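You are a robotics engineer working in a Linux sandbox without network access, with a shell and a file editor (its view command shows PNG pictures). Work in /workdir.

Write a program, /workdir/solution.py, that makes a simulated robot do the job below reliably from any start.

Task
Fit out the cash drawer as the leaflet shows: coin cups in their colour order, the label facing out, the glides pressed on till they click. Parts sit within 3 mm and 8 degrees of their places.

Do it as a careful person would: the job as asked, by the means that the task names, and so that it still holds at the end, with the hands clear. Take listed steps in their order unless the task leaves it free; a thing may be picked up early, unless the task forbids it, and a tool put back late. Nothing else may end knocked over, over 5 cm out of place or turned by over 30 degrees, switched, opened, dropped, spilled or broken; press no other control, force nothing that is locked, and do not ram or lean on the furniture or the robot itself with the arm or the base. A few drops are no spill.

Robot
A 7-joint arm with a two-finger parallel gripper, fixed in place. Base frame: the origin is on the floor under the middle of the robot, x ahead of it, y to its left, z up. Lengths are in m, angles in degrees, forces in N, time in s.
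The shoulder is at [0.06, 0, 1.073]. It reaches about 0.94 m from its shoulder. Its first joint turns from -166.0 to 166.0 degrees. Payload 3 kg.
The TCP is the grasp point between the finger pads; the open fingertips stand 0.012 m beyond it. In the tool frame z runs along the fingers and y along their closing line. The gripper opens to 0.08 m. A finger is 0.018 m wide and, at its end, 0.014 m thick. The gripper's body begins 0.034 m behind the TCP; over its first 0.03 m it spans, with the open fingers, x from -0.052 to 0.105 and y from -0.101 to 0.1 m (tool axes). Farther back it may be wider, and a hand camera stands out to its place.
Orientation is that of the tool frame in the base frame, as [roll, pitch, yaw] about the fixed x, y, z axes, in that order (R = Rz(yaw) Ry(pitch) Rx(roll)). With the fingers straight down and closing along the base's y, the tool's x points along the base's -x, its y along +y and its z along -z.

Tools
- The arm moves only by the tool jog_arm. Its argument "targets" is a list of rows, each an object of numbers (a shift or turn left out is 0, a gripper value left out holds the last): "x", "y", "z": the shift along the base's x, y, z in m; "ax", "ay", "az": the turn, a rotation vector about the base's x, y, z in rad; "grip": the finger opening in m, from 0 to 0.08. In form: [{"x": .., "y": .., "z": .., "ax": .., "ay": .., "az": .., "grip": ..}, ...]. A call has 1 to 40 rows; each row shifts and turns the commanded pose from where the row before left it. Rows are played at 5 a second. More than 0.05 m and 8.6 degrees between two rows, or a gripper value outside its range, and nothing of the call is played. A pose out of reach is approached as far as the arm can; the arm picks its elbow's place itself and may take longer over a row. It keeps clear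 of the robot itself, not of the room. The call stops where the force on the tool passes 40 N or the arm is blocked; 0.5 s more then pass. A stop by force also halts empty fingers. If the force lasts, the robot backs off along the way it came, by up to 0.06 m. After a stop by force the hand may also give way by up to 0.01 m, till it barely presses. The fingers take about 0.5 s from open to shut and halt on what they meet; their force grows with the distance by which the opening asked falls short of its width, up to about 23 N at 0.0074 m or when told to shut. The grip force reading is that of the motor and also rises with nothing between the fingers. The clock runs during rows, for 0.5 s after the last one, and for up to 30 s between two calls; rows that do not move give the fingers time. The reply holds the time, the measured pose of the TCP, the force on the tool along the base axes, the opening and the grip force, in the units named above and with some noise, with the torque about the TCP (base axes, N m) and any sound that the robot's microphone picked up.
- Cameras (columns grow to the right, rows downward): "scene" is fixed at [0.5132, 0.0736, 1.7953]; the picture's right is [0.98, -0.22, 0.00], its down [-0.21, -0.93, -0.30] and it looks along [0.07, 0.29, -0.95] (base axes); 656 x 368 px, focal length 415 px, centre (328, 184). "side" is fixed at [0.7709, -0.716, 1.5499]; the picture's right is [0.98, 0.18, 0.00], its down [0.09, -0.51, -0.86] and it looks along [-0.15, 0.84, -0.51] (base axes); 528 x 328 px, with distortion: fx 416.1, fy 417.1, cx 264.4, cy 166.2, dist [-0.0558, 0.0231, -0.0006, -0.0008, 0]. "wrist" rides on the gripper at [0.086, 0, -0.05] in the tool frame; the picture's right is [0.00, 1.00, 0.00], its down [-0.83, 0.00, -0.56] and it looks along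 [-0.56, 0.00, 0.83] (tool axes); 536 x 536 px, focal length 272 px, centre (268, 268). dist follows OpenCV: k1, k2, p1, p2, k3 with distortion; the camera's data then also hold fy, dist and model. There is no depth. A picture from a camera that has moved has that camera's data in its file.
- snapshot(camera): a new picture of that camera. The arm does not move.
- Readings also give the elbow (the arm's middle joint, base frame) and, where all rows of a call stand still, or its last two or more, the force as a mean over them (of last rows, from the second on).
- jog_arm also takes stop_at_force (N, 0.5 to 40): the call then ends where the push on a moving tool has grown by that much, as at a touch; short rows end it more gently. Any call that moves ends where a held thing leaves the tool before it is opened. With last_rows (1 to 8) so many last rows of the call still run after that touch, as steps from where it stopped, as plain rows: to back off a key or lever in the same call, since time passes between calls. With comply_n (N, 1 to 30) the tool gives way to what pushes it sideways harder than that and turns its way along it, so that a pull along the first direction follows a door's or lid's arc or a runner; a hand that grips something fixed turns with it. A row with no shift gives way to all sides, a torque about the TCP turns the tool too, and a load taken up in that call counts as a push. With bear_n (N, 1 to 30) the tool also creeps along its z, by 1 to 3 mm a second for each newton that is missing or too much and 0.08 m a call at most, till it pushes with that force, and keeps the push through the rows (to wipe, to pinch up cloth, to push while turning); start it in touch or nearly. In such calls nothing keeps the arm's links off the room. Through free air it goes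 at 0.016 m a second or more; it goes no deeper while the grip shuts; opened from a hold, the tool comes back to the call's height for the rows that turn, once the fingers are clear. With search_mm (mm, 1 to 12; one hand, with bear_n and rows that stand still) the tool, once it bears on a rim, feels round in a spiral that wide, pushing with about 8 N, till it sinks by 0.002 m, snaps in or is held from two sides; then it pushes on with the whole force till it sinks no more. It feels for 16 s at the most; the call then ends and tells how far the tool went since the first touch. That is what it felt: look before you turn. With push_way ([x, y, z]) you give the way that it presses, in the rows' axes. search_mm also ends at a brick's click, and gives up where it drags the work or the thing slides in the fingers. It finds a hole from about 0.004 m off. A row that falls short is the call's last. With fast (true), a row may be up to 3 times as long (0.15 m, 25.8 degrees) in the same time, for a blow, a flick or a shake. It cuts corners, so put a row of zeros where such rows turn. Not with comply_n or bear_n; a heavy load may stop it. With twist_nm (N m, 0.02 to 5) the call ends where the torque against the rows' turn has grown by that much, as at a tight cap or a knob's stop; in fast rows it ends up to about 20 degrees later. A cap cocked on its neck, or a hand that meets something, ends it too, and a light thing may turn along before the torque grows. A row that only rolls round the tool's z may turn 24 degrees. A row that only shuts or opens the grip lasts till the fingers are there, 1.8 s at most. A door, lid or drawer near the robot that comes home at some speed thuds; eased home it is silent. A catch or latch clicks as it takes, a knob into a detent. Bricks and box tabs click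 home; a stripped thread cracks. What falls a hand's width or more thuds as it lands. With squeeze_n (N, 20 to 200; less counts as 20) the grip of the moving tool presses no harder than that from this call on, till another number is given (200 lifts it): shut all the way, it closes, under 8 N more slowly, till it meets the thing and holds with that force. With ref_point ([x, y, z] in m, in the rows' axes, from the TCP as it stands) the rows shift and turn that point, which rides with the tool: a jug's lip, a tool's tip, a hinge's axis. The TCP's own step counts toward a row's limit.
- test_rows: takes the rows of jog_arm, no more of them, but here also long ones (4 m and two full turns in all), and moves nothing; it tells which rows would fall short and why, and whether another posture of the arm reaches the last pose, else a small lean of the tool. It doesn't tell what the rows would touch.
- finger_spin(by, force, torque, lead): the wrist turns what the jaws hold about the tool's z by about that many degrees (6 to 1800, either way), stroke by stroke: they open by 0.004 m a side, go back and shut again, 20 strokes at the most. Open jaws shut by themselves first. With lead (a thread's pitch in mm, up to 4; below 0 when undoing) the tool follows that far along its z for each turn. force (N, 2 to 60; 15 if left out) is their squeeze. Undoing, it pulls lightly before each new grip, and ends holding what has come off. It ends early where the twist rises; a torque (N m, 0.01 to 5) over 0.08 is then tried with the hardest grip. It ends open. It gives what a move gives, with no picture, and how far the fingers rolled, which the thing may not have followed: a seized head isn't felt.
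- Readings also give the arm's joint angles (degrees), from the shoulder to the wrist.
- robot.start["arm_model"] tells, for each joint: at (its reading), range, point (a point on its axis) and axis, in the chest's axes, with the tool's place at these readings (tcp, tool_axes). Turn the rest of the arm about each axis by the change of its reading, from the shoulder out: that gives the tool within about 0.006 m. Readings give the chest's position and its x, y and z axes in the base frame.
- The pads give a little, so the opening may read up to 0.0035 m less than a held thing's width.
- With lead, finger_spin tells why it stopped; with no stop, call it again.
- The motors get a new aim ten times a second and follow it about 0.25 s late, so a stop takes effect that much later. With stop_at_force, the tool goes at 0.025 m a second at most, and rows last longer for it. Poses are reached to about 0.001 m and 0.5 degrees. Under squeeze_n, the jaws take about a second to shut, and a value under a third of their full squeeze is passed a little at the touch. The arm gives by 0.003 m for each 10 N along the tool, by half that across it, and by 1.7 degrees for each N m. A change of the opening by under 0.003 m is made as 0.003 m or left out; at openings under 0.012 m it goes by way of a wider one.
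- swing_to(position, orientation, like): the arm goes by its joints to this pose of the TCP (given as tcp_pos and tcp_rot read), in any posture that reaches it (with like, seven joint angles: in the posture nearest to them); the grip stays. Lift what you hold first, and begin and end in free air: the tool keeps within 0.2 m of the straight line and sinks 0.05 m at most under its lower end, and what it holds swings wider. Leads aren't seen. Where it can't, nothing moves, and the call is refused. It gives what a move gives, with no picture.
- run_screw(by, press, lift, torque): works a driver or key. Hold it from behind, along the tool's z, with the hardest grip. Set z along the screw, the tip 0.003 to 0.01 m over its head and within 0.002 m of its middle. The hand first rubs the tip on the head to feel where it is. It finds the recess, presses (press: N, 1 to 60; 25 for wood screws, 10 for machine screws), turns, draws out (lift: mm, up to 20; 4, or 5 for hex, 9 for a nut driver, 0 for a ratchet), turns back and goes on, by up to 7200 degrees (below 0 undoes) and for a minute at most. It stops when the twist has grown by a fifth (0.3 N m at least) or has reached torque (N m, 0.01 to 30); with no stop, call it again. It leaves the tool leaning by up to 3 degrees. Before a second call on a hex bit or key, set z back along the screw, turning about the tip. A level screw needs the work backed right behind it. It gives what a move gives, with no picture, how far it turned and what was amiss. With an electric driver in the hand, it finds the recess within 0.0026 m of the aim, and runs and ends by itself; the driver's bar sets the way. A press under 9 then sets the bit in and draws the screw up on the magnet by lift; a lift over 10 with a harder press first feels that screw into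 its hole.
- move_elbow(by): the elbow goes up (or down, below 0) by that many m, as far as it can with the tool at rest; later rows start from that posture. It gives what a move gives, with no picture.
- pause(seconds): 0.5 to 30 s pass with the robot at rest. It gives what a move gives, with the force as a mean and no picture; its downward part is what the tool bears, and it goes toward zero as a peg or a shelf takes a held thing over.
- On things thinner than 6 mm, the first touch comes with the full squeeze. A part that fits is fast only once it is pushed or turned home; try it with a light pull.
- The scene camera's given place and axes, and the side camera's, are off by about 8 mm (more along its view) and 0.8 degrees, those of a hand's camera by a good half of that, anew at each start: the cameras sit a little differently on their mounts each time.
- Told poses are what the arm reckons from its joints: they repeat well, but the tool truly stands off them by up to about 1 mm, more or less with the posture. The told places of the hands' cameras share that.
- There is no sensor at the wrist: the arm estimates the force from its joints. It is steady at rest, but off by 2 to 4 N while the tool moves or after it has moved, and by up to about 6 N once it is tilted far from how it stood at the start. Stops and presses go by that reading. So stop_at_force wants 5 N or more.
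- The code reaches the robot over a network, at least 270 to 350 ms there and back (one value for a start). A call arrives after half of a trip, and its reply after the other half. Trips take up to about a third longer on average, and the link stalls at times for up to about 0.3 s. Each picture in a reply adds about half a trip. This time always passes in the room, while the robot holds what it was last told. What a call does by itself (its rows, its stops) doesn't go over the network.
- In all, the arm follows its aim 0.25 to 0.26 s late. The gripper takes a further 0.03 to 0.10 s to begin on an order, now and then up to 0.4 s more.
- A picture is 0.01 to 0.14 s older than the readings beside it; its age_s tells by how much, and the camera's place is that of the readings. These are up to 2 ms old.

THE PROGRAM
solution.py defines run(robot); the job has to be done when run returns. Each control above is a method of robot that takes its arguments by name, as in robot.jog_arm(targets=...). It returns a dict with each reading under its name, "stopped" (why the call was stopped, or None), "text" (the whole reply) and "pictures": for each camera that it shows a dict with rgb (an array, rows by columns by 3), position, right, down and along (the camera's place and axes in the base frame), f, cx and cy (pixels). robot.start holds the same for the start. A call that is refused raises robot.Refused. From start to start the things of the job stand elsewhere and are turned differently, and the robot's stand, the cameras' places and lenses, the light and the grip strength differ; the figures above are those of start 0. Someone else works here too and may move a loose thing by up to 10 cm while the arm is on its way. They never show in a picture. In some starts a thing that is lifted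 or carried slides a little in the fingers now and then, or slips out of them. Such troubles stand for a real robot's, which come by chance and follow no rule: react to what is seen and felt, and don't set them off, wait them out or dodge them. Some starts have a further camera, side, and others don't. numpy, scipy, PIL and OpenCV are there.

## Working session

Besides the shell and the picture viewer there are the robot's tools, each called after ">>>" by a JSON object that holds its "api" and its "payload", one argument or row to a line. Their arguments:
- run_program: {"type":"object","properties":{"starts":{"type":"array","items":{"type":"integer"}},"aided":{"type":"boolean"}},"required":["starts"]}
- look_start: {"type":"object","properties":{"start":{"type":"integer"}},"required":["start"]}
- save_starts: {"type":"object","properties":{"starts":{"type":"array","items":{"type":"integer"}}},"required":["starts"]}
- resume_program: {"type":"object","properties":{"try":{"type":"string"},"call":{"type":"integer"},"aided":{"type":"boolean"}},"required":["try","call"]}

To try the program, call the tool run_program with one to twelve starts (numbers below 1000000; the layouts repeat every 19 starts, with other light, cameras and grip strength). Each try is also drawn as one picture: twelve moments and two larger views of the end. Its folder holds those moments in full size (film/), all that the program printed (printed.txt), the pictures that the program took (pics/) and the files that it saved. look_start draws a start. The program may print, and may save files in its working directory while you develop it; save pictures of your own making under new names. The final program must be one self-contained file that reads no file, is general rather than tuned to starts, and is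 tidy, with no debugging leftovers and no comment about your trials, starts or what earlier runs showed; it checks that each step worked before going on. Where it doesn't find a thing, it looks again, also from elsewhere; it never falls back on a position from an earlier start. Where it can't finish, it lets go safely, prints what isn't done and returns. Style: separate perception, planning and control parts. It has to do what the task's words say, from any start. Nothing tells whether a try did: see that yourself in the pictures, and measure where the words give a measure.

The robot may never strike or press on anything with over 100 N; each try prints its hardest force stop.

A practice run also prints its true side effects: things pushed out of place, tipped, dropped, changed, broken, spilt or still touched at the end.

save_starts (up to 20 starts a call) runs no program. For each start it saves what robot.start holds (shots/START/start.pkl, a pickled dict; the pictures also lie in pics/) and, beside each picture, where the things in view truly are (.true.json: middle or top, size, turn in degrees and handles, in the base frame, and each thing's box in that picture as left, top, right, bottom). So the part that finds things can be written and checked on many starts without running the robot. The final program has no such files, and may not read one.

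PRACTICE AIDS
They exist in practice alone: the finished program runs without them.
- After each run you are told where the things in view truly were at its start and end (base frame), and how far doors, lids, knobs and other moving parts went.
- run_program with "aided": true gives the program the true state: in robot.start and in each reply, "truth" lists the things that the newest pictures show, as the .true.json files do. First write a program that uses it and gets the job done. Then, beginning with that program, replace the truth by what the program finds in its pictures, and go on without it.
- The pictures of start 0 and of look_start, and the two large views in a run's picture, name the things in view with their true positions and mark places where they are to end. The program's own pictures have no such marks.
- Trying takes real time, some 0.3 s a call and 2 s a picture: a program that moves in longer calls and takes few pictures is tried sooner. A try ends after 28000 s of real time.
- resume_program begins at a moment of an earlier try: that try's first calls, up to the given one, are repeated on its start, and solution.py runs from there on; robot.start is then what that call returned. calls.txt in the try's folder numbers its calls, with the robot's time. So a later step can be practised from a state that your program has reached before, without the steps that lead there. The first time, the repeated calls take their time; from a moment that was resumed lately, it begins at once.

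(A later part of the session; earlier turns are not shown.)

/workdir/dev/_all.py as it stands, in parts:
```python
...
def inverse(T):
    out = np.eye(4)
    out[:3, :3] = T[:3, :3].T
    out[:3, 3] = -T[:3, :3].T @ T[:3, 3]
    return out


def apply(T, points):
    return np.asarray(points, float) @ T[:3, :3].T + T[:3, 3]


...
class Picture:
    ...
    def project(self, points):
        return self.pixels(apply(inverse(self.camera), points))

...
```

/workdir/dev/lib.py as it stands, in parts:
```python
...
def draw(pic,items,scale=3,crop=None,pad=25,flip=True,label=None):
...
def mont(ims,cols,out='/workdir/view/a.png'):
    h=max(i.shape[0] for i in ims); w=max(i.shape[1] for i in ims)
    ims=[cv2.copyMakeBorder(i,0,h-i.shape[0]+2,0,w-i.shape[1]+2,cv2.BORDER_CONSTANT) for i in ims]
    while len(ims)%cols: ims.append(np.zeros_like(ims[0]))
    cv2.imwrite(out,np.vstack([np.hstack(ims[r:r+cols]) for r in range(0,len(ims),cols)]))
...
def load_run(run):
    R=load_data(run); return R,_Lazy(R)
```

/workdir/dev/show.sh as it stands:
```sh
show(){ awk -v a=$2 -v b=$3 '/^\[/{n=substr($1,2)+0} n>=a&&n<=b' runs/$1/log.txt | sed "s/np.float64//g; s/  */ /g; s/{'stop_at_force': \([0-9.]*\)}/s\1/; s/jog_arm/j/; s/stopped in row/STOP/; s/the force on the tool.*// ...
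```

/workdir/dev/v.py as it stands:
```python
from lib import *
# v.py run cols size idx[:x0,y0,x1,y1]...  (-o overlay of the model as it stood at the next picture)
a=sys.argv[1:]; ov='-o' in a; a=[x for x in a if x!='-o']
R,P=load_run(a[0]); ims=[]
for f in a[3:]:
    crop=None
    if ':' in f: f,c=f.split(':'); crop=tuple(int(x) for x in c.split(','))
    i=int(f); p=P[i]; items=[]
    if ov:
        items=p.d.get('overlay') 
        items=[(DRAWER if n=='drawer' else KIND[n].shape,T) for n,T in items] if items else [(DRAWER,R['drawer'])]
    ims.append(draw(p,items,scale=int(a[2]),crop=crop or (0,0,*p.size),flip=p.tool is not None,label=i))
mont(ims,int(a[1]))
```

>>> {"api": "run_program", "payload": {
  "starts": [96,97,98,99,100,101]
}}

```text
start 96: the program ran to its end; ended at 985 s after 473 calls; force stops 0; side effects: none; picture: runs/040_start96/film.png
truly, at the start (base frame, m): long divider middle [0.271, 0.655, 0.767], turned 45.0 degrees; cross divider middle [0.354, 0.569, 0.767], turned 45.0 degrees; cross divider middle [0.326, 0.598, 0.767], turned 45.0 degrees; cross divider middle [0.298, 0.626, 0.767], turned 45.0 degrees; yellow coin cup middle [0.697, 0.275, 0.775], turned -45.0 degrees; note weight middle [0.653, 0.12, 0.77], turned 50.0 degrees; red coin cup middle [0.576, 0.175, 0.775], turned -39.0 degrees; note weight middle [0.714, 0.15, 0.77], turned 38.0 degrees; green coin cup middle [0.752, 0.336, 0.775], turned -53.0 degrees; note weight middle [0.755, 0.195, 0.77], turned 48.0 degrees; blue coin cup middle [0.641, 0.212, 0.775], turned -46.0 degrees; note weight middle [0.819, 0.256, 0.77], turned 45.0 degrees; drawer lock middle [0.481, 0.241, 0.767], turned -45.0 degrees; drawer pull middle [0.401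, 0.316, 0.759], turned -45.0 degrees; cash label middle [0.327, 0.398, 0.764], turned -45.0 degrees; drawer glide middle [0.202, 0.632, 0.764], turned -173.0 degrees
truly, at the end (base frame, m): long divider middle [0.51, 0.425, 0.768], turned -45.0 degrees; cross divider middle [0.493, 0.51, 0.768], turned 45.0 degrees; cross divider middle [0.543, 0.459, 0.768], turned 45.0 degrees; cross divider middle [0.594, 0.408, 0.768], turned 45.0 degrees; yellow coin cup middle [0.414, 0.483, 0.769], turned -45.0 degrees; note weight middle [0.503, 0.571, 0.764], turned -45.0 degrees; red coin cup middle [0.466, 0.432, 0.769], turned -45.0 degrees; note weight middle [0.554, 0.52, 0.764], turned -45.0 degrees; green coin cup middle [0.516, 0.381, 0.769], turned -45.0 degrees; note weight middle [0.604, 0.469, 0.764], turned -45.0 degrees; blue coin cup middle [0.567, 0.33, 0.769], turned -45.0 degrees; note weight middle [0.656, 0.419, 0.764], turned -45.0 degrees; drawer lock middle [0.526, 0.314, 0.785], turned -45.0 degrees; drawer pull middle [0.443, 0.357, 0.772], turned -45.0 degrees; cash label middle [0.391, 0.436, 0.778], turned -45.0 degrees; drawer glide middle [0.709, 0.405, 0.799], turned 146.0 degrees
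The drawer is fitted out.

start 97: the program ran to its end; ended at 992 s after 492 calls; force stops 0; side effects: none; picture: runs/040_start97/film.png
truly, at the start (base frame, m): long divider middle [0.342, 0.585, 0.767], turned 45.0 degrees; cross divider middle [0.425, 0.499, 0.767], turned 45.0 degrees; cross divider middle [0.397, 0.527, 0.767], turned 45.0 degrees; cross divider middle [0.368, 0.555, 0.767], turned 45.0 degrees; yellow coin cup middle [0.766, 0.207, 0.775], turned -45.0 degrees; note weight middle [0.707, 0.015, 0.77], turned 67.0 degrees; red coin cup middle [0.664, 0.106, 0.775], turned -39.0 degrees; note weight middle [0.78, 0.085, 0.77], turned -147.0 degrees; green coin cup middle [0.82, 0.268, 0.775], turned 147.0 degrees; note weight middle [0.818, 0.126, 0.77], turned 43.0 degrees; blue coin cup middle [0.716, 0.153, 0.775], turned -45.0 degrees; note weight middle [0.89, 0.191, 0.77], turned -83.0 degrees; drawer lock middle [0.552, 0.17, 0.767], turned -45.0 degrees; drawer pull middle [0.472, 0.245, 0.759], turned -45.0 degrees; cash label middle [0.398, 0.327, 0.764], turned -45.0 degrees; drawer glide middle [0.285, 0.588, 0.764], turned -155.0 degrees
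truly, at the end (base frame, m): long divider middle [0.581, 0.355, 0.768], turned -45.0 degrees; cross divider middle [0.563, 0.439, 0.768], turned 45.0 degrees; cross divider middle [0.614, 0.388, 0.768], turned 45.0 degrees; cross divider middle [0.665, 0.337, 0.768], turned 45.0 degrees; yellow coin cup middle [0.486, 0.412, 0.769], turned -45.0 degrees; note weight middle [0.573, 0.501, 0.764], turned -45.0 degrees; red coin cup middle [0.537, 0.361, 0.769], turned -45.0 degrees; note weight middle [0.625, 0.45, 0.764], turned -45.0 degrees; green coin cup middle [0.587, 0.31, 0.769], turned 135.0 degrees; note weight middle [0.676, 0.399, 0.764], turned -45.0 degrees; blue coin cup middle [0.639, 0.26, 0.769], turned -45.0 degrees; note weight middle [0.726, 0.348, 0.764], turned -45.0 degrees; drawer lock middle [0.597, 0.243, 0.785], turned -45.0 degrees; drawer pull middle [0.514, 0.287, 0.772], turned -45.0 degrees; cash label middle [0.461, 0.365, 0.778], turned -45.0 degrees; drawer glide middle [0.561, 0.554, 0.799], turned -171.0 degrees
The drawer is fitted out.

start 98: the program ran to its end; ended at 1003 s after 473 calls; force stops 0; side effects: none; picture: runs/040_start98/film.png
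truly, at the start (base frame, m): long divider middle [0.271, 0.585, 0.767], turned 45.0 degrees; cross divider middle [0.354, 0.499, 0.767], turned 45.0 degrees; cross divider middle [0.326, 0.527, 0.767], turned 45.0 degrees; cross divider middle [0.298, 0.555, 0.767], turned 45.0 degrees; yellow coin cup middle [0.697, 0.204, 0.775], turned -45.0 degrees; note weight middle [0.657, 0.055, 0.77], turned 42.0 degrees; red coin cup middle [0.58, 0.119, 0.775], turned 54.0 degrees; note weight middle [0.705, 0.083, 0.77], turned 49.0 degrees; green coin cup middle [0.748, 0.252, 0.775], turned -46.0 degrees; note weight middle [0.772, 0.139, 0.77], turned 41.0 degrees; blue coin cup middle [0.645, 0.162, 0.775], turned -54.0 degrees; note weight middle [0.802, 0.177, 0.77], turned 42.0 degrees; drawer lock middle [0.481, 0.17, 0.767], turned -45.0 degrees; drawer pull middle [0.401, 0.245, 0.759], turned -45.0 degrees; cash label middle [0.327, 0.327, 0.764], turned -45.0 degrees; drawer glide middle [0.172, 0.541, 0.764], turned -29.0 degrees
truly, at the end (base frame, m): long divider middle [0.51, 0.354, 0.768], turned -45.0 degrees; cross divider middle [0.492, 0.439, 0.768], turned 45.0 degrees; cross divider middle [0.543, 0.388, 0.768], turned 45.0 degrees; cross divider middle [0.595, 0.337, 0.768], turned 45.0 degrees; yellow coin cup middle [0.415, 0.412, 0.769], turned -45.0 degrees; note weight middle [0.503, 0.5, 0.764], turned -45.0 degrees; red coin cup middle [0.466, 0.361, 0.769], turned 135.0 degrees; note weight middle [0.554, 0.449, 0.764], turned -45.0 degrees; green coin cup middle [0.517, 0.31, 0.769], turned -45.0 degrees; note weight middle [0.605, 0.399, 0.764], turned -45.0 degrees; blue coin cup middle [0.568, 0.259, 0.769], turned -45.0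 degrees; note weight middle [0.655, 0.348, 0.764], turned -45.0 degrees; drawer lock middle [0.526, 0.244, 0.785], turned -45.0 degrees; drawer pull middle [0.443, 0.286, 0.772], turned -45.0 degrees; cash label middle [0.391, 0.365, 0.778], turned -45.0 degrees; drawer glide middle [0.49, 0.554, 0.799], turned -50.0 degrees
The drawer is fitted out.

start 99: the program ran to its end; ended at 1102 s after 534 calls; force stops 0; side effects: none; picture: runs/040_start99/film.png
truly, at the start (base frame, m): long divider middle [0.2, 0.585, 0.767], turned 45.0 degrees; cross divider middle [0.284, 0.499, 0.767], turned 45.0 degrees; cross divider middle [0.255, 0.527, 0.767], turned 45.0 degrees; cross divider middle [0.227, 0.555, 0.767], turned 45.0 degrees; yellow coin cup middle [0.621, 0.213, 0.775], turned -35.0 degrees; note weight middle [0.597, 0.041, 0.77], turned 40.0 degrees; red coin cup middle [0.523, 0.101, 0.775], turned -45.0 degrees; note weight middle [0.643, 0.1, 0.77], turned 49.0 degrees; green coin cup middle [0.677, 0.256, 0.775], turned -45.0 degrees; note weight middle [0.704, 0.131, 0.77], turned 67.0 degrees; blue coin cup middle [0.56, 0.167, 0.775], turned 130.0 degrees; note weight middle [0.748, 0.186, 0.77], turned 45.0 degrees; drawer lock middle [0.41, 0.17, 0.767], turned -45.0 degrees; drawer pull middle [0.331, 0.245, 0.759], turned -45.0 degrees; cash label middle [0.257, 0.327, 0.764], turned -45.0 degrees; drawer glide middle [0.183, 0.627, 0.764], turned 98.0 degrees
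truly, at the end (base frame, m): long divider middle [0.439, 0.355, 0.768], turned -45.0 degrees; cross divider middle [0.422, 0.439, 0.768], turned 45.0 degrees; cross divider middle [0.473, 0.388, 0.768], turned 45.0 degrees; cross divider middle [0.524, 0.337, 0.768], turned 45.0 degrees; yellow coin cup middle [0.344, 0.412, 0.769], turned -45.0 degrees; note weight middle [0.432, 0.501, 0.764], turned -45.0 degrees; red coin cup middle [0.395, 0.361, 0.769], turned -45.0 degrees; note weight middle [0.483, 0.45, 0.764], turned -45.0 degrees; green coin cup middle [0.446, 0.31, 0.769], turned -45.0 degrees; note weight middle [0.534, 0.398, 0.764], turned -45.0 degrees; blue coin cup middle [0.497, 0.259, 0.769], turned 135.0 degrees; note weight middle [0.584, 0.348, 0.764], turned -45.0 degrees; drawer lock middle [0.456, 0.243, 0.785], turned -45.0 degrees; drawer pull middle [0.372, 0.287, 0.772], turned -45.0 degrees; cash label middle [0.32, 0.365, 0.778], turned -45.0 degrees; drawer glide middle [0.639, 0.335, 0.799], turned 58.0 degrees
The drawer is fitted out.

start 100: the program ran to its end; ended at 1438 s after 692 calls; force stops 0; side effects: none; picture: runs/040_start100/film.png
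truly, at the start (base frame, m): long divider middle [0.2, 0.514, 0.767], turned 45.0 degrees; cross divider middle [0.284, 0.428, 0.767], turned 45.0 degrees; cross divider middle [0.255, 0.456, 0.767], turned 45.0 degrees; cross divider middle [0.227, 0.484, 0.767], turned 45.0 degrees; yellow coin cup middle [0.625, 0.14, 0.775], turned -44.0 degrees; note weight middle [0.591, -0.06, 0.77], turned -30.0 degrees; red coin cup middle [0.532, 0.008, 0.775], turned 121.0 degrees; note weight middle [0.639, 0.011, 0.77], turned 35.0 degrees; green coin cup middle [0.677, 0.185, 0.775], turned -45.0 degrees; note weight middle [0.695, 0.063, 0.77], turned 52.0 degrees; blue coin cup middle [0.562, 0.075, 0.775], turned -49.0 degrees; note weight middle [0.743, 0.115, 0.77], turned 41.0 degrees; drawer lock middle [0.41, 0.099, 0.767], turned -45.0 degrees; drawer pull middle [0.331, 0.174, 0.759], turned -45.0 degrees; cash label middle [0.257, 0.257, 0.764], turned -45.0 degrees; drawer glide middle [0.139, 0.519, 0.764], turned -22.0 degrees
truly, at the end (base frame, m): long divider middle [0.439, 0.284, 0.768], turned -45.0 degrees; cross divider middle [0.421, 0.368, 0.768], turned 45.0 degrees; cross divider middle [0.472, 0.317, 0.768], turned 45.0 degrees; cross divider middle [0.523, 0.266, 0.768], turned 45.0 degrees; yellow coin cup middle [0.343, 0.341, 0.769], turned -45.0 degrees; note weight middle [0.432, 0.43, 0.764], turned -45.0 degrees; red coin cup middle [0.394, 0.29, 0.769], turned 135.0 degrees; note weight middle [0.483, 0.378, 0.764], turned -45.0 degrees; green coin cup middle [0.446, 0.239, 0.769], turned -45.0 degrees; note weight middle [0.533, 0.328, 0.764], turned -45.0 degrees; blue coin cup middle [0.496, 0.189, 0.769], turned -45.0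 degrees; note weight middle [0.584, 0.277, 0.764], turned -46.0 degrees; drawer lock middle [0.456, 0.173, 0.785], turned -45.0 degrees; drawer pull middle [0.372, 0.216, 0.772], turned -45.0 degrees; cash label middle [0.32, 0.294, 0.778], turned -45.0 degrees; drawer glide middle [0.638, 0.264, 0.799], turned -75.0 degrees
The drawer is fitted out.

start 101: the program ran to its end; ended at 1196 s after 561 calls; force stops 0; side effects: none; picture: runs/040_start101/film.png
truly, at the start (base frame, m): long divider middle [0.306, 0.691, 0.767], turned 45.0 degrees; cross divider middle [0.39, 0.605, 0.767], turned 45.0 degrees; cross divider middle [0.361, 0.633, 0.767], turned 45.0 degrees; cross divider middle [0.333, 0.661, 0.767], turned 45.0 degrees; yellow coin cup middle [0.736, 0.321, 0.775], turned -43.0 degrees; note weight middle [0.701, 0.141, 0.77], turned 51.0 degrees; red coin cup middle [0.629, 0.207, 0.775], turned -45.0 degrees; note weight middle [0.742, 0.184, 0.77], turned 42.0 degrees; green coin cup middle [0.783, 0.362, 0.775], turned -45.0 degrees; note weight middle [0.799, 0.249, 0.77], turned 42.0 degrees; blue coin cup middle [0.678, 0.254, 0.775], turned -45.0 degrees; note weight middle [0.843, 0.285, 0.77], turned 60.0 degrees; drawer lock middle [0.516, 0.276, 0.767], turned -45.0 degrees; drawer pull middle [0.437, 0.351, 0.759], turned -45.0 degrees; cash label middle [0.363, 0.433, 0.764], turned -45.0 degrees; drawer glide middle [0.273, 0.71, 0.764], turned -123.0 degrees
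truly, at the end (base frame, m): long divider middle [0.545, 0.461, 0.768], turned -45.0 degrees; cross divider middle [0.528, 0.545, 0.768], turned 45.0 degrees; cross divider middle [0.579, 0.494, 0.768], turned 45.0 degrees; cross divider middle [0.63, 0.443, 0.768], turned 45.0 degrees; yellow coin cup middle [0.45, 0.518, 0.769], turned 135.0 degrees; note weight middle [0.538, 0.607, 0.764], turned -45.0 degrees; red coin cup middle [0.501, 0.467, 0.769], turned -45.0 degrees; note weight middle [0.589, 0.556, 0.764], turned -45.0 degrees; green coin cup middle [0.552, 0.416, 0.769], turned -45.0 degrees; note weight middle [0.64, 0.505, 0.764], turned -46.0 degrees; blue coin cup middle [0.602, 0.366, 0.769], turned -45.0 degrees; note weight middle [0.691, 0.453, 0.764], turned -46.0 degrees; drawer lock middle [0.561, 0.35, 0.785], turned -45.0 degrees; drawer pull middle [0.478, 0.393, 0.772], turned -45.0 degrees; cash label middle [0.426, 0.471, 0.778], turned -45.0 degrees; drawer glide middle [0.414, 0.549, 0.799], turned -143.0 degrees
The drawer is fitted out.
```

```bash
cd /workdir; python dev/sm.py 040; grep -h "PRESSED lock" runs/040*/log.txt; python dev/replay.py 040_start96
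```

```text
040_start96 calls 473 t 962 snaps 4 presses 11 [-0.7,0.41] The drawer is fitted out.
      217:note weight brass 2 touches
040_start97 calls 492 t 968 snaps 4 presses 11 [-0.53,0.4] The drawer is fitted out.
      215:stopover
040_start98 calls 473 t 977 snaps 4 presses 11 [-1.3,1.01] The drawer is fitted out.
040_start99 calls 534 t 1080 snaps 4 presses 11 [-0.75,0.53] The drawer is fitted out.
      289:SLIP coin cup blue -84.24 105.66] 
      289:travel the arm was stopped on its way
      289:lower the arm was stopped on its way
      488:take the fingers missed the glide
      488:take the fingers missed the glide
040_start100 calls 692 t 1413 snaps 4 presses 11 [-0.86,1.23] The drawer is fitted out.
      204:SLIP note weight brass [267.48 -10.16 105.24] 
      204:travel the arm was stopped on its way
      204:lower the arm was stopped on its way
      255:SLIP note weight brass [255] jog_arm 29 {'stop_at_force': 8.0} [35.29 83.72 78.44] 
      255:lower the note weight slipped out
      336:SLIP note weight brass 63.54] 
      336:take the note weight did not come up
      336:take the note weight did not come up
      631:glide white 4 touches
040_start101 calls 561 t 1172 snaps 4 presses 11 [-0.47,0.96] The drawer is fitted out.
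      216:stopover
      248:SLIP coin cup yellow [214.28 -13.87 109.64] 
      248:travel the arm was stopped on its way
      248:lower the arm was stopped on its way
  PRESSED lock 20 [-0.74  0.11]
  PRESSED lock 20 [-0.33  0.82]
  PRESSED lock 20 [-0.42  1.37]
  PRESSED lock 20 [-0.34  1.23]
  PRESSED lock 20 [-1.05  0.37]
  PRESSED lock 20 [-0.51  0.51]
The drawer is fitted out.
040_start96 SAME 473 0 66
```

```bash
cd /workdir/dev; cat > q55.py <<'E'
from q10 import *
ims=[]
for run in ('040_start98','040_start97'):
    R,P=load_run(run)
    for i,d in enumerate(R['shots']):
        o=[o for o in d.get('overlay',[]) if o[0]=='coin cup']
        if o and d['opening']>10 and abs(apply(inverse(R['drawer']),o[0][1][:3,3])[0])>150:
            c=P[i].project(apply(o[0][1],(0,0,25))).astype(int)
            ims.append(draw(P[i],[],scale=2,crop=(c[0]-85,c[1]-85,c[0]+85,c[1]+85),label=i))
mont(ims,4)
E
python q55.py
```

```text
(no output)
```

View /workdir/view/a.png

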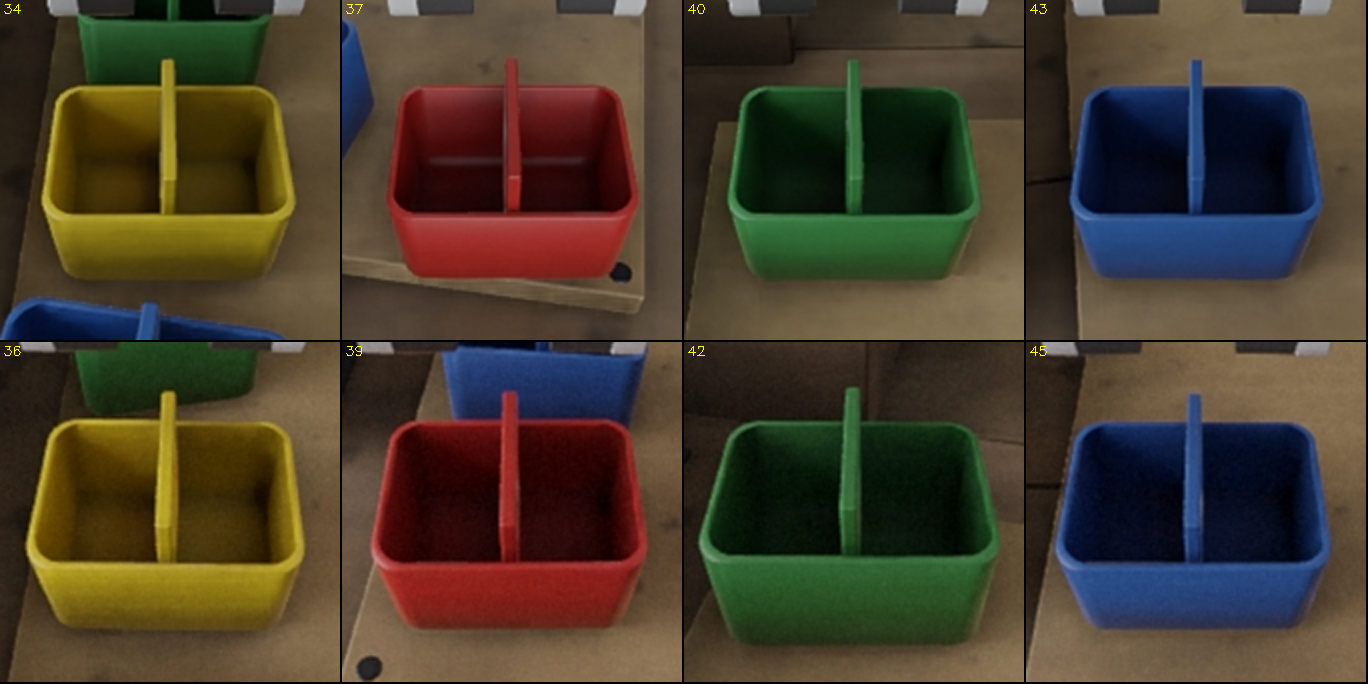

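```bash
cd /workdir; source dev/show.sh; W=170 show 040_start99 478 500; echo; W=150 show 040_start100 610 634
```

```text
[478] j 4 [-155.3 -76.78 101.76] F [2.2, 1.9, -1.7] op 0.0 
 PRESSED glide 20 [-0.54 0.67]
 SECURE glide True [-0.22 0.01 0. 0. 0. 0. ]
[479] j 8 [-378.02 74.12 88.76] F [2.0, -0.6, 1.5] op 0.0 
[480] j 1 [-377.81 74.19 89.06] F [1.6, -0.2, 1.7] op 0.0259 
[482] pic 66 t=993.9
 refit glide True [-0.17 0.41 0.07 -0. -0. -0. ] [((0.92), 69), ((0.92), 69), ((0.41), 31)] 
[483] j 6 s8.0 [-377.6 73.98 60.86] F [1.9, 0.6, 1.5] op 0.0259 
[484] j 5 s8.0 [-377.45 73.69 49.86] F [0.8, 0.7, 3.1] op 0.0259 
[485] j 5 s8.0 [-378.23 74.05 40.06] F [0.8, 0.9, 0.5] op 0.0259 
[486] j 5 s8.0 [-378.51 74.05 34.86] F [2.1, 1.3, 0.8] op 0.0259 
[487] j 1 [-378.51 74.05 34.96] F [2.2, 1.4, 0.8] op 0.0 
[488] j 1 [-378.51 74.05 34.96] F [2.0, 1.4, 0.8] op 0.0259 
 SETBACK in take the fingers missed the glide
 SETBACK in take the fingers missed the glide
 SETBACK in fetch the fingers missed the glide
[489] j 10 [-378.44 74.26 109.26] F [1.9, 0.4, 1.2] op 0.0259 
[490] j 5 [-378.79 52.69 214.26] F [2.1, 0.6, -0.1] op 0.0259 
[491] j 1 [-378.15 52.76 215.26] F [1.8, 0.6, 0.3] op 0.0796 
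[493] pic 67 t=1011.9
[494] j 14 [-358.01 73.63 213.06] F [0.1, 0.2, 0.1] op 0.0796 
[496] pic 68 t=1017.4
[497] move_elbow 0 {'by': 0.15} [-357.37 74.12 213.56] F [0.5, 0.0, 0.6] op 0.0796 out of reach, approached as far as the arm can: row 1
[498] j 18 [-388.84 91.72 213.76] F [0.4, 0.6, -0.5] op 0.0796 
[500] pic 69 t=1025.0
 TRACES [('white', [-348, -16, 28])]

[611] pic 82 t=1282.8
 in_hand [ 0.01 -0.09 0.11 0.01 0.05 0. ] [((1.0), 52)] 
 drawer_in [-0.42 -1.44 1.16] [-0.06 -0.02 0.02] 0.99 187
[612] j 5 s8.0 [154.51 79.81 88.04] F [-0.4, -0.3, 0.6] op 0.0143 
[613] j 5 s8.0 [154.66 79.1 81.94] F [-1.9, -0.7, -0.2] op 0.0143 
[614] j 10 s8.0 [154.44 79.03 77.44] F [-1.6, -0.5, -0.4] op 0.0143 STOP 8: 
[615] j 4 [155.08 78.96 89.24] F [-1.8, 0.6, -0.2] op 0.0143 
[616] j 2 s8.0 [154.8 78.96 87.34] F [-1.4, 0.7, 0.7] op 0.0143 
[617] j 5 s8.0 [155.57 78.18 82.84] F [-0.4, 0.4, 0.4] op 0.0143 
[618] j 3 s8.0 [155.5 78.82 82.34] F [-0.6, -0.7, 0.2] op 0.0143 
[619] j 10 s8.0 [155.08 78.96 77.44] F [-0.5, -0.4, 0.7] op 0.0143 STOP 7: 
[620] j 4 [155.57 78.75 88.74] F [-0.5, -0.8, -0.2] op 0.0143 
[621] j 3 s8.0 [154.02 79.17 88.04] F [-0.1, -0.7, 0.7] op 0.0143 
[622] j 5 s8.0 [154.3 79.31 81.84] F [0.6, 0.3, 0.8] op 0.0143 
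[623] j 3 s8.0 [154.23 79.24 82.14] F [0.0, 0.1, 1.3] op 0.0143 
[624] j 3 s8.0 [153.38 78.96 82.44] F [-0.1, -1.3, 1.0] op 0.0143 
[625] j 3 s8.0 [153.59 78.74 81.94] F [0.5, -1.3, 0.9] op 0.0143 
[626] j 10 s8.0 [153.81 78.82 77.34] F [-1.1, 0.3, 0.5] op 0.0143 STOP 7: 
[627] j 5 [153.52 78.67 88.84] F [-0.5, 0.5, -0.3] op 0.0143 
[628] j 2 s8.0 [154.3 79.03 88.04] F [-1.1, 0.7, -0.2] op 0.0143 
[629] j 5 s8.0 [155.15 79.73 82.04] F [-0.7, 1.0, 0.9] op 0.0143 
[630] j 3 s8.0 [154.87 79.73 82.14] F [1.2, 0.4, -0.3] op 0.0143 
[631] j 10 s8.0 [154.73 80.3 70.44] F [2.0, 0.5, 3.6] op 0.0143 
 INSERTED glide [-0.21 -0.33 1.06 -0.04 0.08 -0.18]
[632] j 1 [154.73 80.16 70.44] F [0.1, 0.6, 0.0] op 0.0262 
[633] j 5 [154.51 80.09 108.44] F [-0.6, 0.9, -1.1] op 0.0262 
[634] j 1 [154.51 80.09 108.24] F [-0.5, 1.0, -1.0] op 0.0 
```

```bash
cd /workdir; grep -n "left the tool" runs/030_start60/log.txt | cut -c1-140; grep -n "pic 7[2-9] " runs/030_start60/log.txt | cut -c1-40; python dev/v.py 030_start60 3 500 73 74 75; cat dev/x_inject.py dev/x_plates.py; for f in runs/0{2[4-9],30,31,38,39,40}*/log.txt; do python - $f <<'E'
import sys,re
kind=''
for l in open(sys.argv[1]):
    if 'TAKEN' in l: kind=l.split('TAKEN ')[1].split(' [')[0]; n=0
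    if 'left the tool' in l and not any(k in sys.argv[1] for k in ('025','026','028','029')): print(sys.argv[1][5:16],re.sub(r'\s+',' ',l.split(' F [')[0])[:70],kind)
E
done
```

```text
295:[245] jog_arm 18  [ 216.24 -164.4   119.25] F [0.9, 0.0, -1.1] op 0.0 stopped in row 3: the held thing left the tool; the commanded pose
326:[276] jog_arm 18  [ 210.58 -161.15  122.55] F [0.0, -0.3, -0.6] op 0.0 stopped in row 4: the held thing left the tool; the commanded pos
437:[372] jog_arm 9  [ 109.06 -189.06  131.55] F [0.4, -0.1, -1.3] op 0.0 stopped in row 4: the held thing left the tool; the commanded pose
534:[460] pic 72 t=977.1 q=[38.5, 14.1, 
543:[468] pic 73 t=989.4 q=[41.2, 14.0, 
571:[495] pic 74 t=1036.0 q=[38.2, 13.7,
591:[511] pic 75 t=1069.2 q=[37.3, 13.5,
597:[515] pic 76 t=1073.8 q=[37.2, 1.4, 
599:[518] pic 77 t=1078.8 q=[35.2, -0.9,
601:[521] pic 78 t=1087.1 q=[35.4, -2.3,
605:[524] pic 79 t=1095.4 q=[30.8, 15.1,
_DROP={'on':False}; _KINDS=(WEIGHT,CUP,LOCK,GLIDE); _SHARE=1.0; _EARLY=0.4
_travel0=Hand.travel
def _travel(s,goal):
    if _DROP['on'] and s.part and not s.part.fallen:
        _DROP['on']=False; rng=_DROP['rng']; arm=s.arm; kind=s.part.kind
        box=grid(*np.linspace(kind.corners.min(0),kind.corners.max(0),8).T)
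        body=np.vstack([hand_points(round(arm.opening)),apply(s.held,box)+kind.slide*Z])
        P=s.planner.route(arm.tool,goal,body,s.part)[:38]
        n=min(len(P),int(rng.integers(1,7)) if rng.random()<_EARLY else int(rng.integers(1,len(P)+1)))
        rows=arm._rows(P[:n+2]); rows[n-1]['grip']=min(80,s.width+8)/1000
        arm._read(arm.robot.jog_arm(targets=rows)); arm.rest(); arm.grip(0)
        log('  DROPPED',s.part.kind.name,_loc(P[n-1])[:3,3].round(),'row',n,'of',len(P))
        raise Setback('injected')
    return _travel0(s,goal)
Hand.travel=_travel
_fit0=Job.fit
def _fit(s,kind,place,colour):
    _DROP.setdefault('rng',np.random.default_rng(int(abs(s.bench.drawer[0,3])*100)))
    _DROP['on']=on=kind in _KINDS and _DROP['rng'].random()<_SHARE; n=_ST['robot'].n; _DROP['n']=n
    try:
        _fit0(s,kind,place,colour); log('RESULT ok',kind.name,on,_ST['robot'].n-n)
    except Setback as e:
        log('RESULT LOST',kind.name,on,e,_ST['robot'].n-n); print('LOST',kind.name,e); s.hand.withdraw()
        if s.bench.missing(kind): s.bench.parts.append(Part(kind,s.bench.drawer@upright(0,0,-500),colour,fitted=True))
        if kind.is_long: _DROP['skip']=True
Job.fit=_fit
_find0=Job.find
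def _find(s,kind,colour):
    if _ST['robot'].n-_DROP['n']>420: raise Setback('capped')
    return _find0(s,kind,colour)
Job.find=_find
# with x_inject: only the plates
_KINDS=(LONG_DIVIDER,CROSS_DIVIDER,LABEL); _EARLY=0
def _runp(s):
    s.survey()
    for kind,i in [(LABEL,0),(LONG_DIVIDER,0),(CROSS_DIVIDER,0),(CROSS_DIVIDER,2)]:
        if not _DROP.get('skip'): s.fit(kind,kind.places[i],None)
Job.run=_runp
024_start16 [187] jog_arm 19 [302.83 -12.98 113.23] note weight brass
024_start17 [253] jog_arm 19 [ 168.54 -143.81 121.67] coin cup red
024_start18 [187] jog_arm 19 [246.38 -4.46 118.86] note weight brass
027_start42 [51] jog_arm 21 [ -1.09 -47.32 110.85] long divider None
030_start60 [245] jog_arm 18 [ 216.24 -164.4 119.25] coin cup red
030_start60 [276] jog_arm 18 [ 210.58 -161.15 122.55] coin cup red
030_start60 [372] jog_arm 9 [ 109.06 -189.06 131.55] lock brass
030_start61 [629] jog_arm 32 [-295.12 49.98 104.96] glide white
030_start62 [170] jog_arm 24 [275.28 -79.19 118.76] note weight brass
030_start63 [123] jog_arm 23 [-195.67 -60.77 115.92] cross divider None
038_start86 [121] jog_arm 23 [-262.68 -70.34 81.57] cross divider None
038_start87 [231] jog_arm 21 [217.24 -21.42 109.32] coin cup yellow
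039_start91 [241] jog_arm 5 [ 297.74 -113.16 67.47] note weight brass
040_start10 [204] jog_arm 17 [267.48 -10.16 105.24] note weight brass
040_start10 [255] jog_arm 29 {'stop_at_force': 8.0} [35.29 83.72 78.44] note weight brass
040_start10 [336] jog_arm 5 [301.74 52.43 63.54] note weight brass
040_start10 [248] jog_arm 21 [214.28 -13.87 109.64] coin cup yellow
040_start99 [289] jog_arm 9 [165.8 -84.24 105.66] coin cup blue
```

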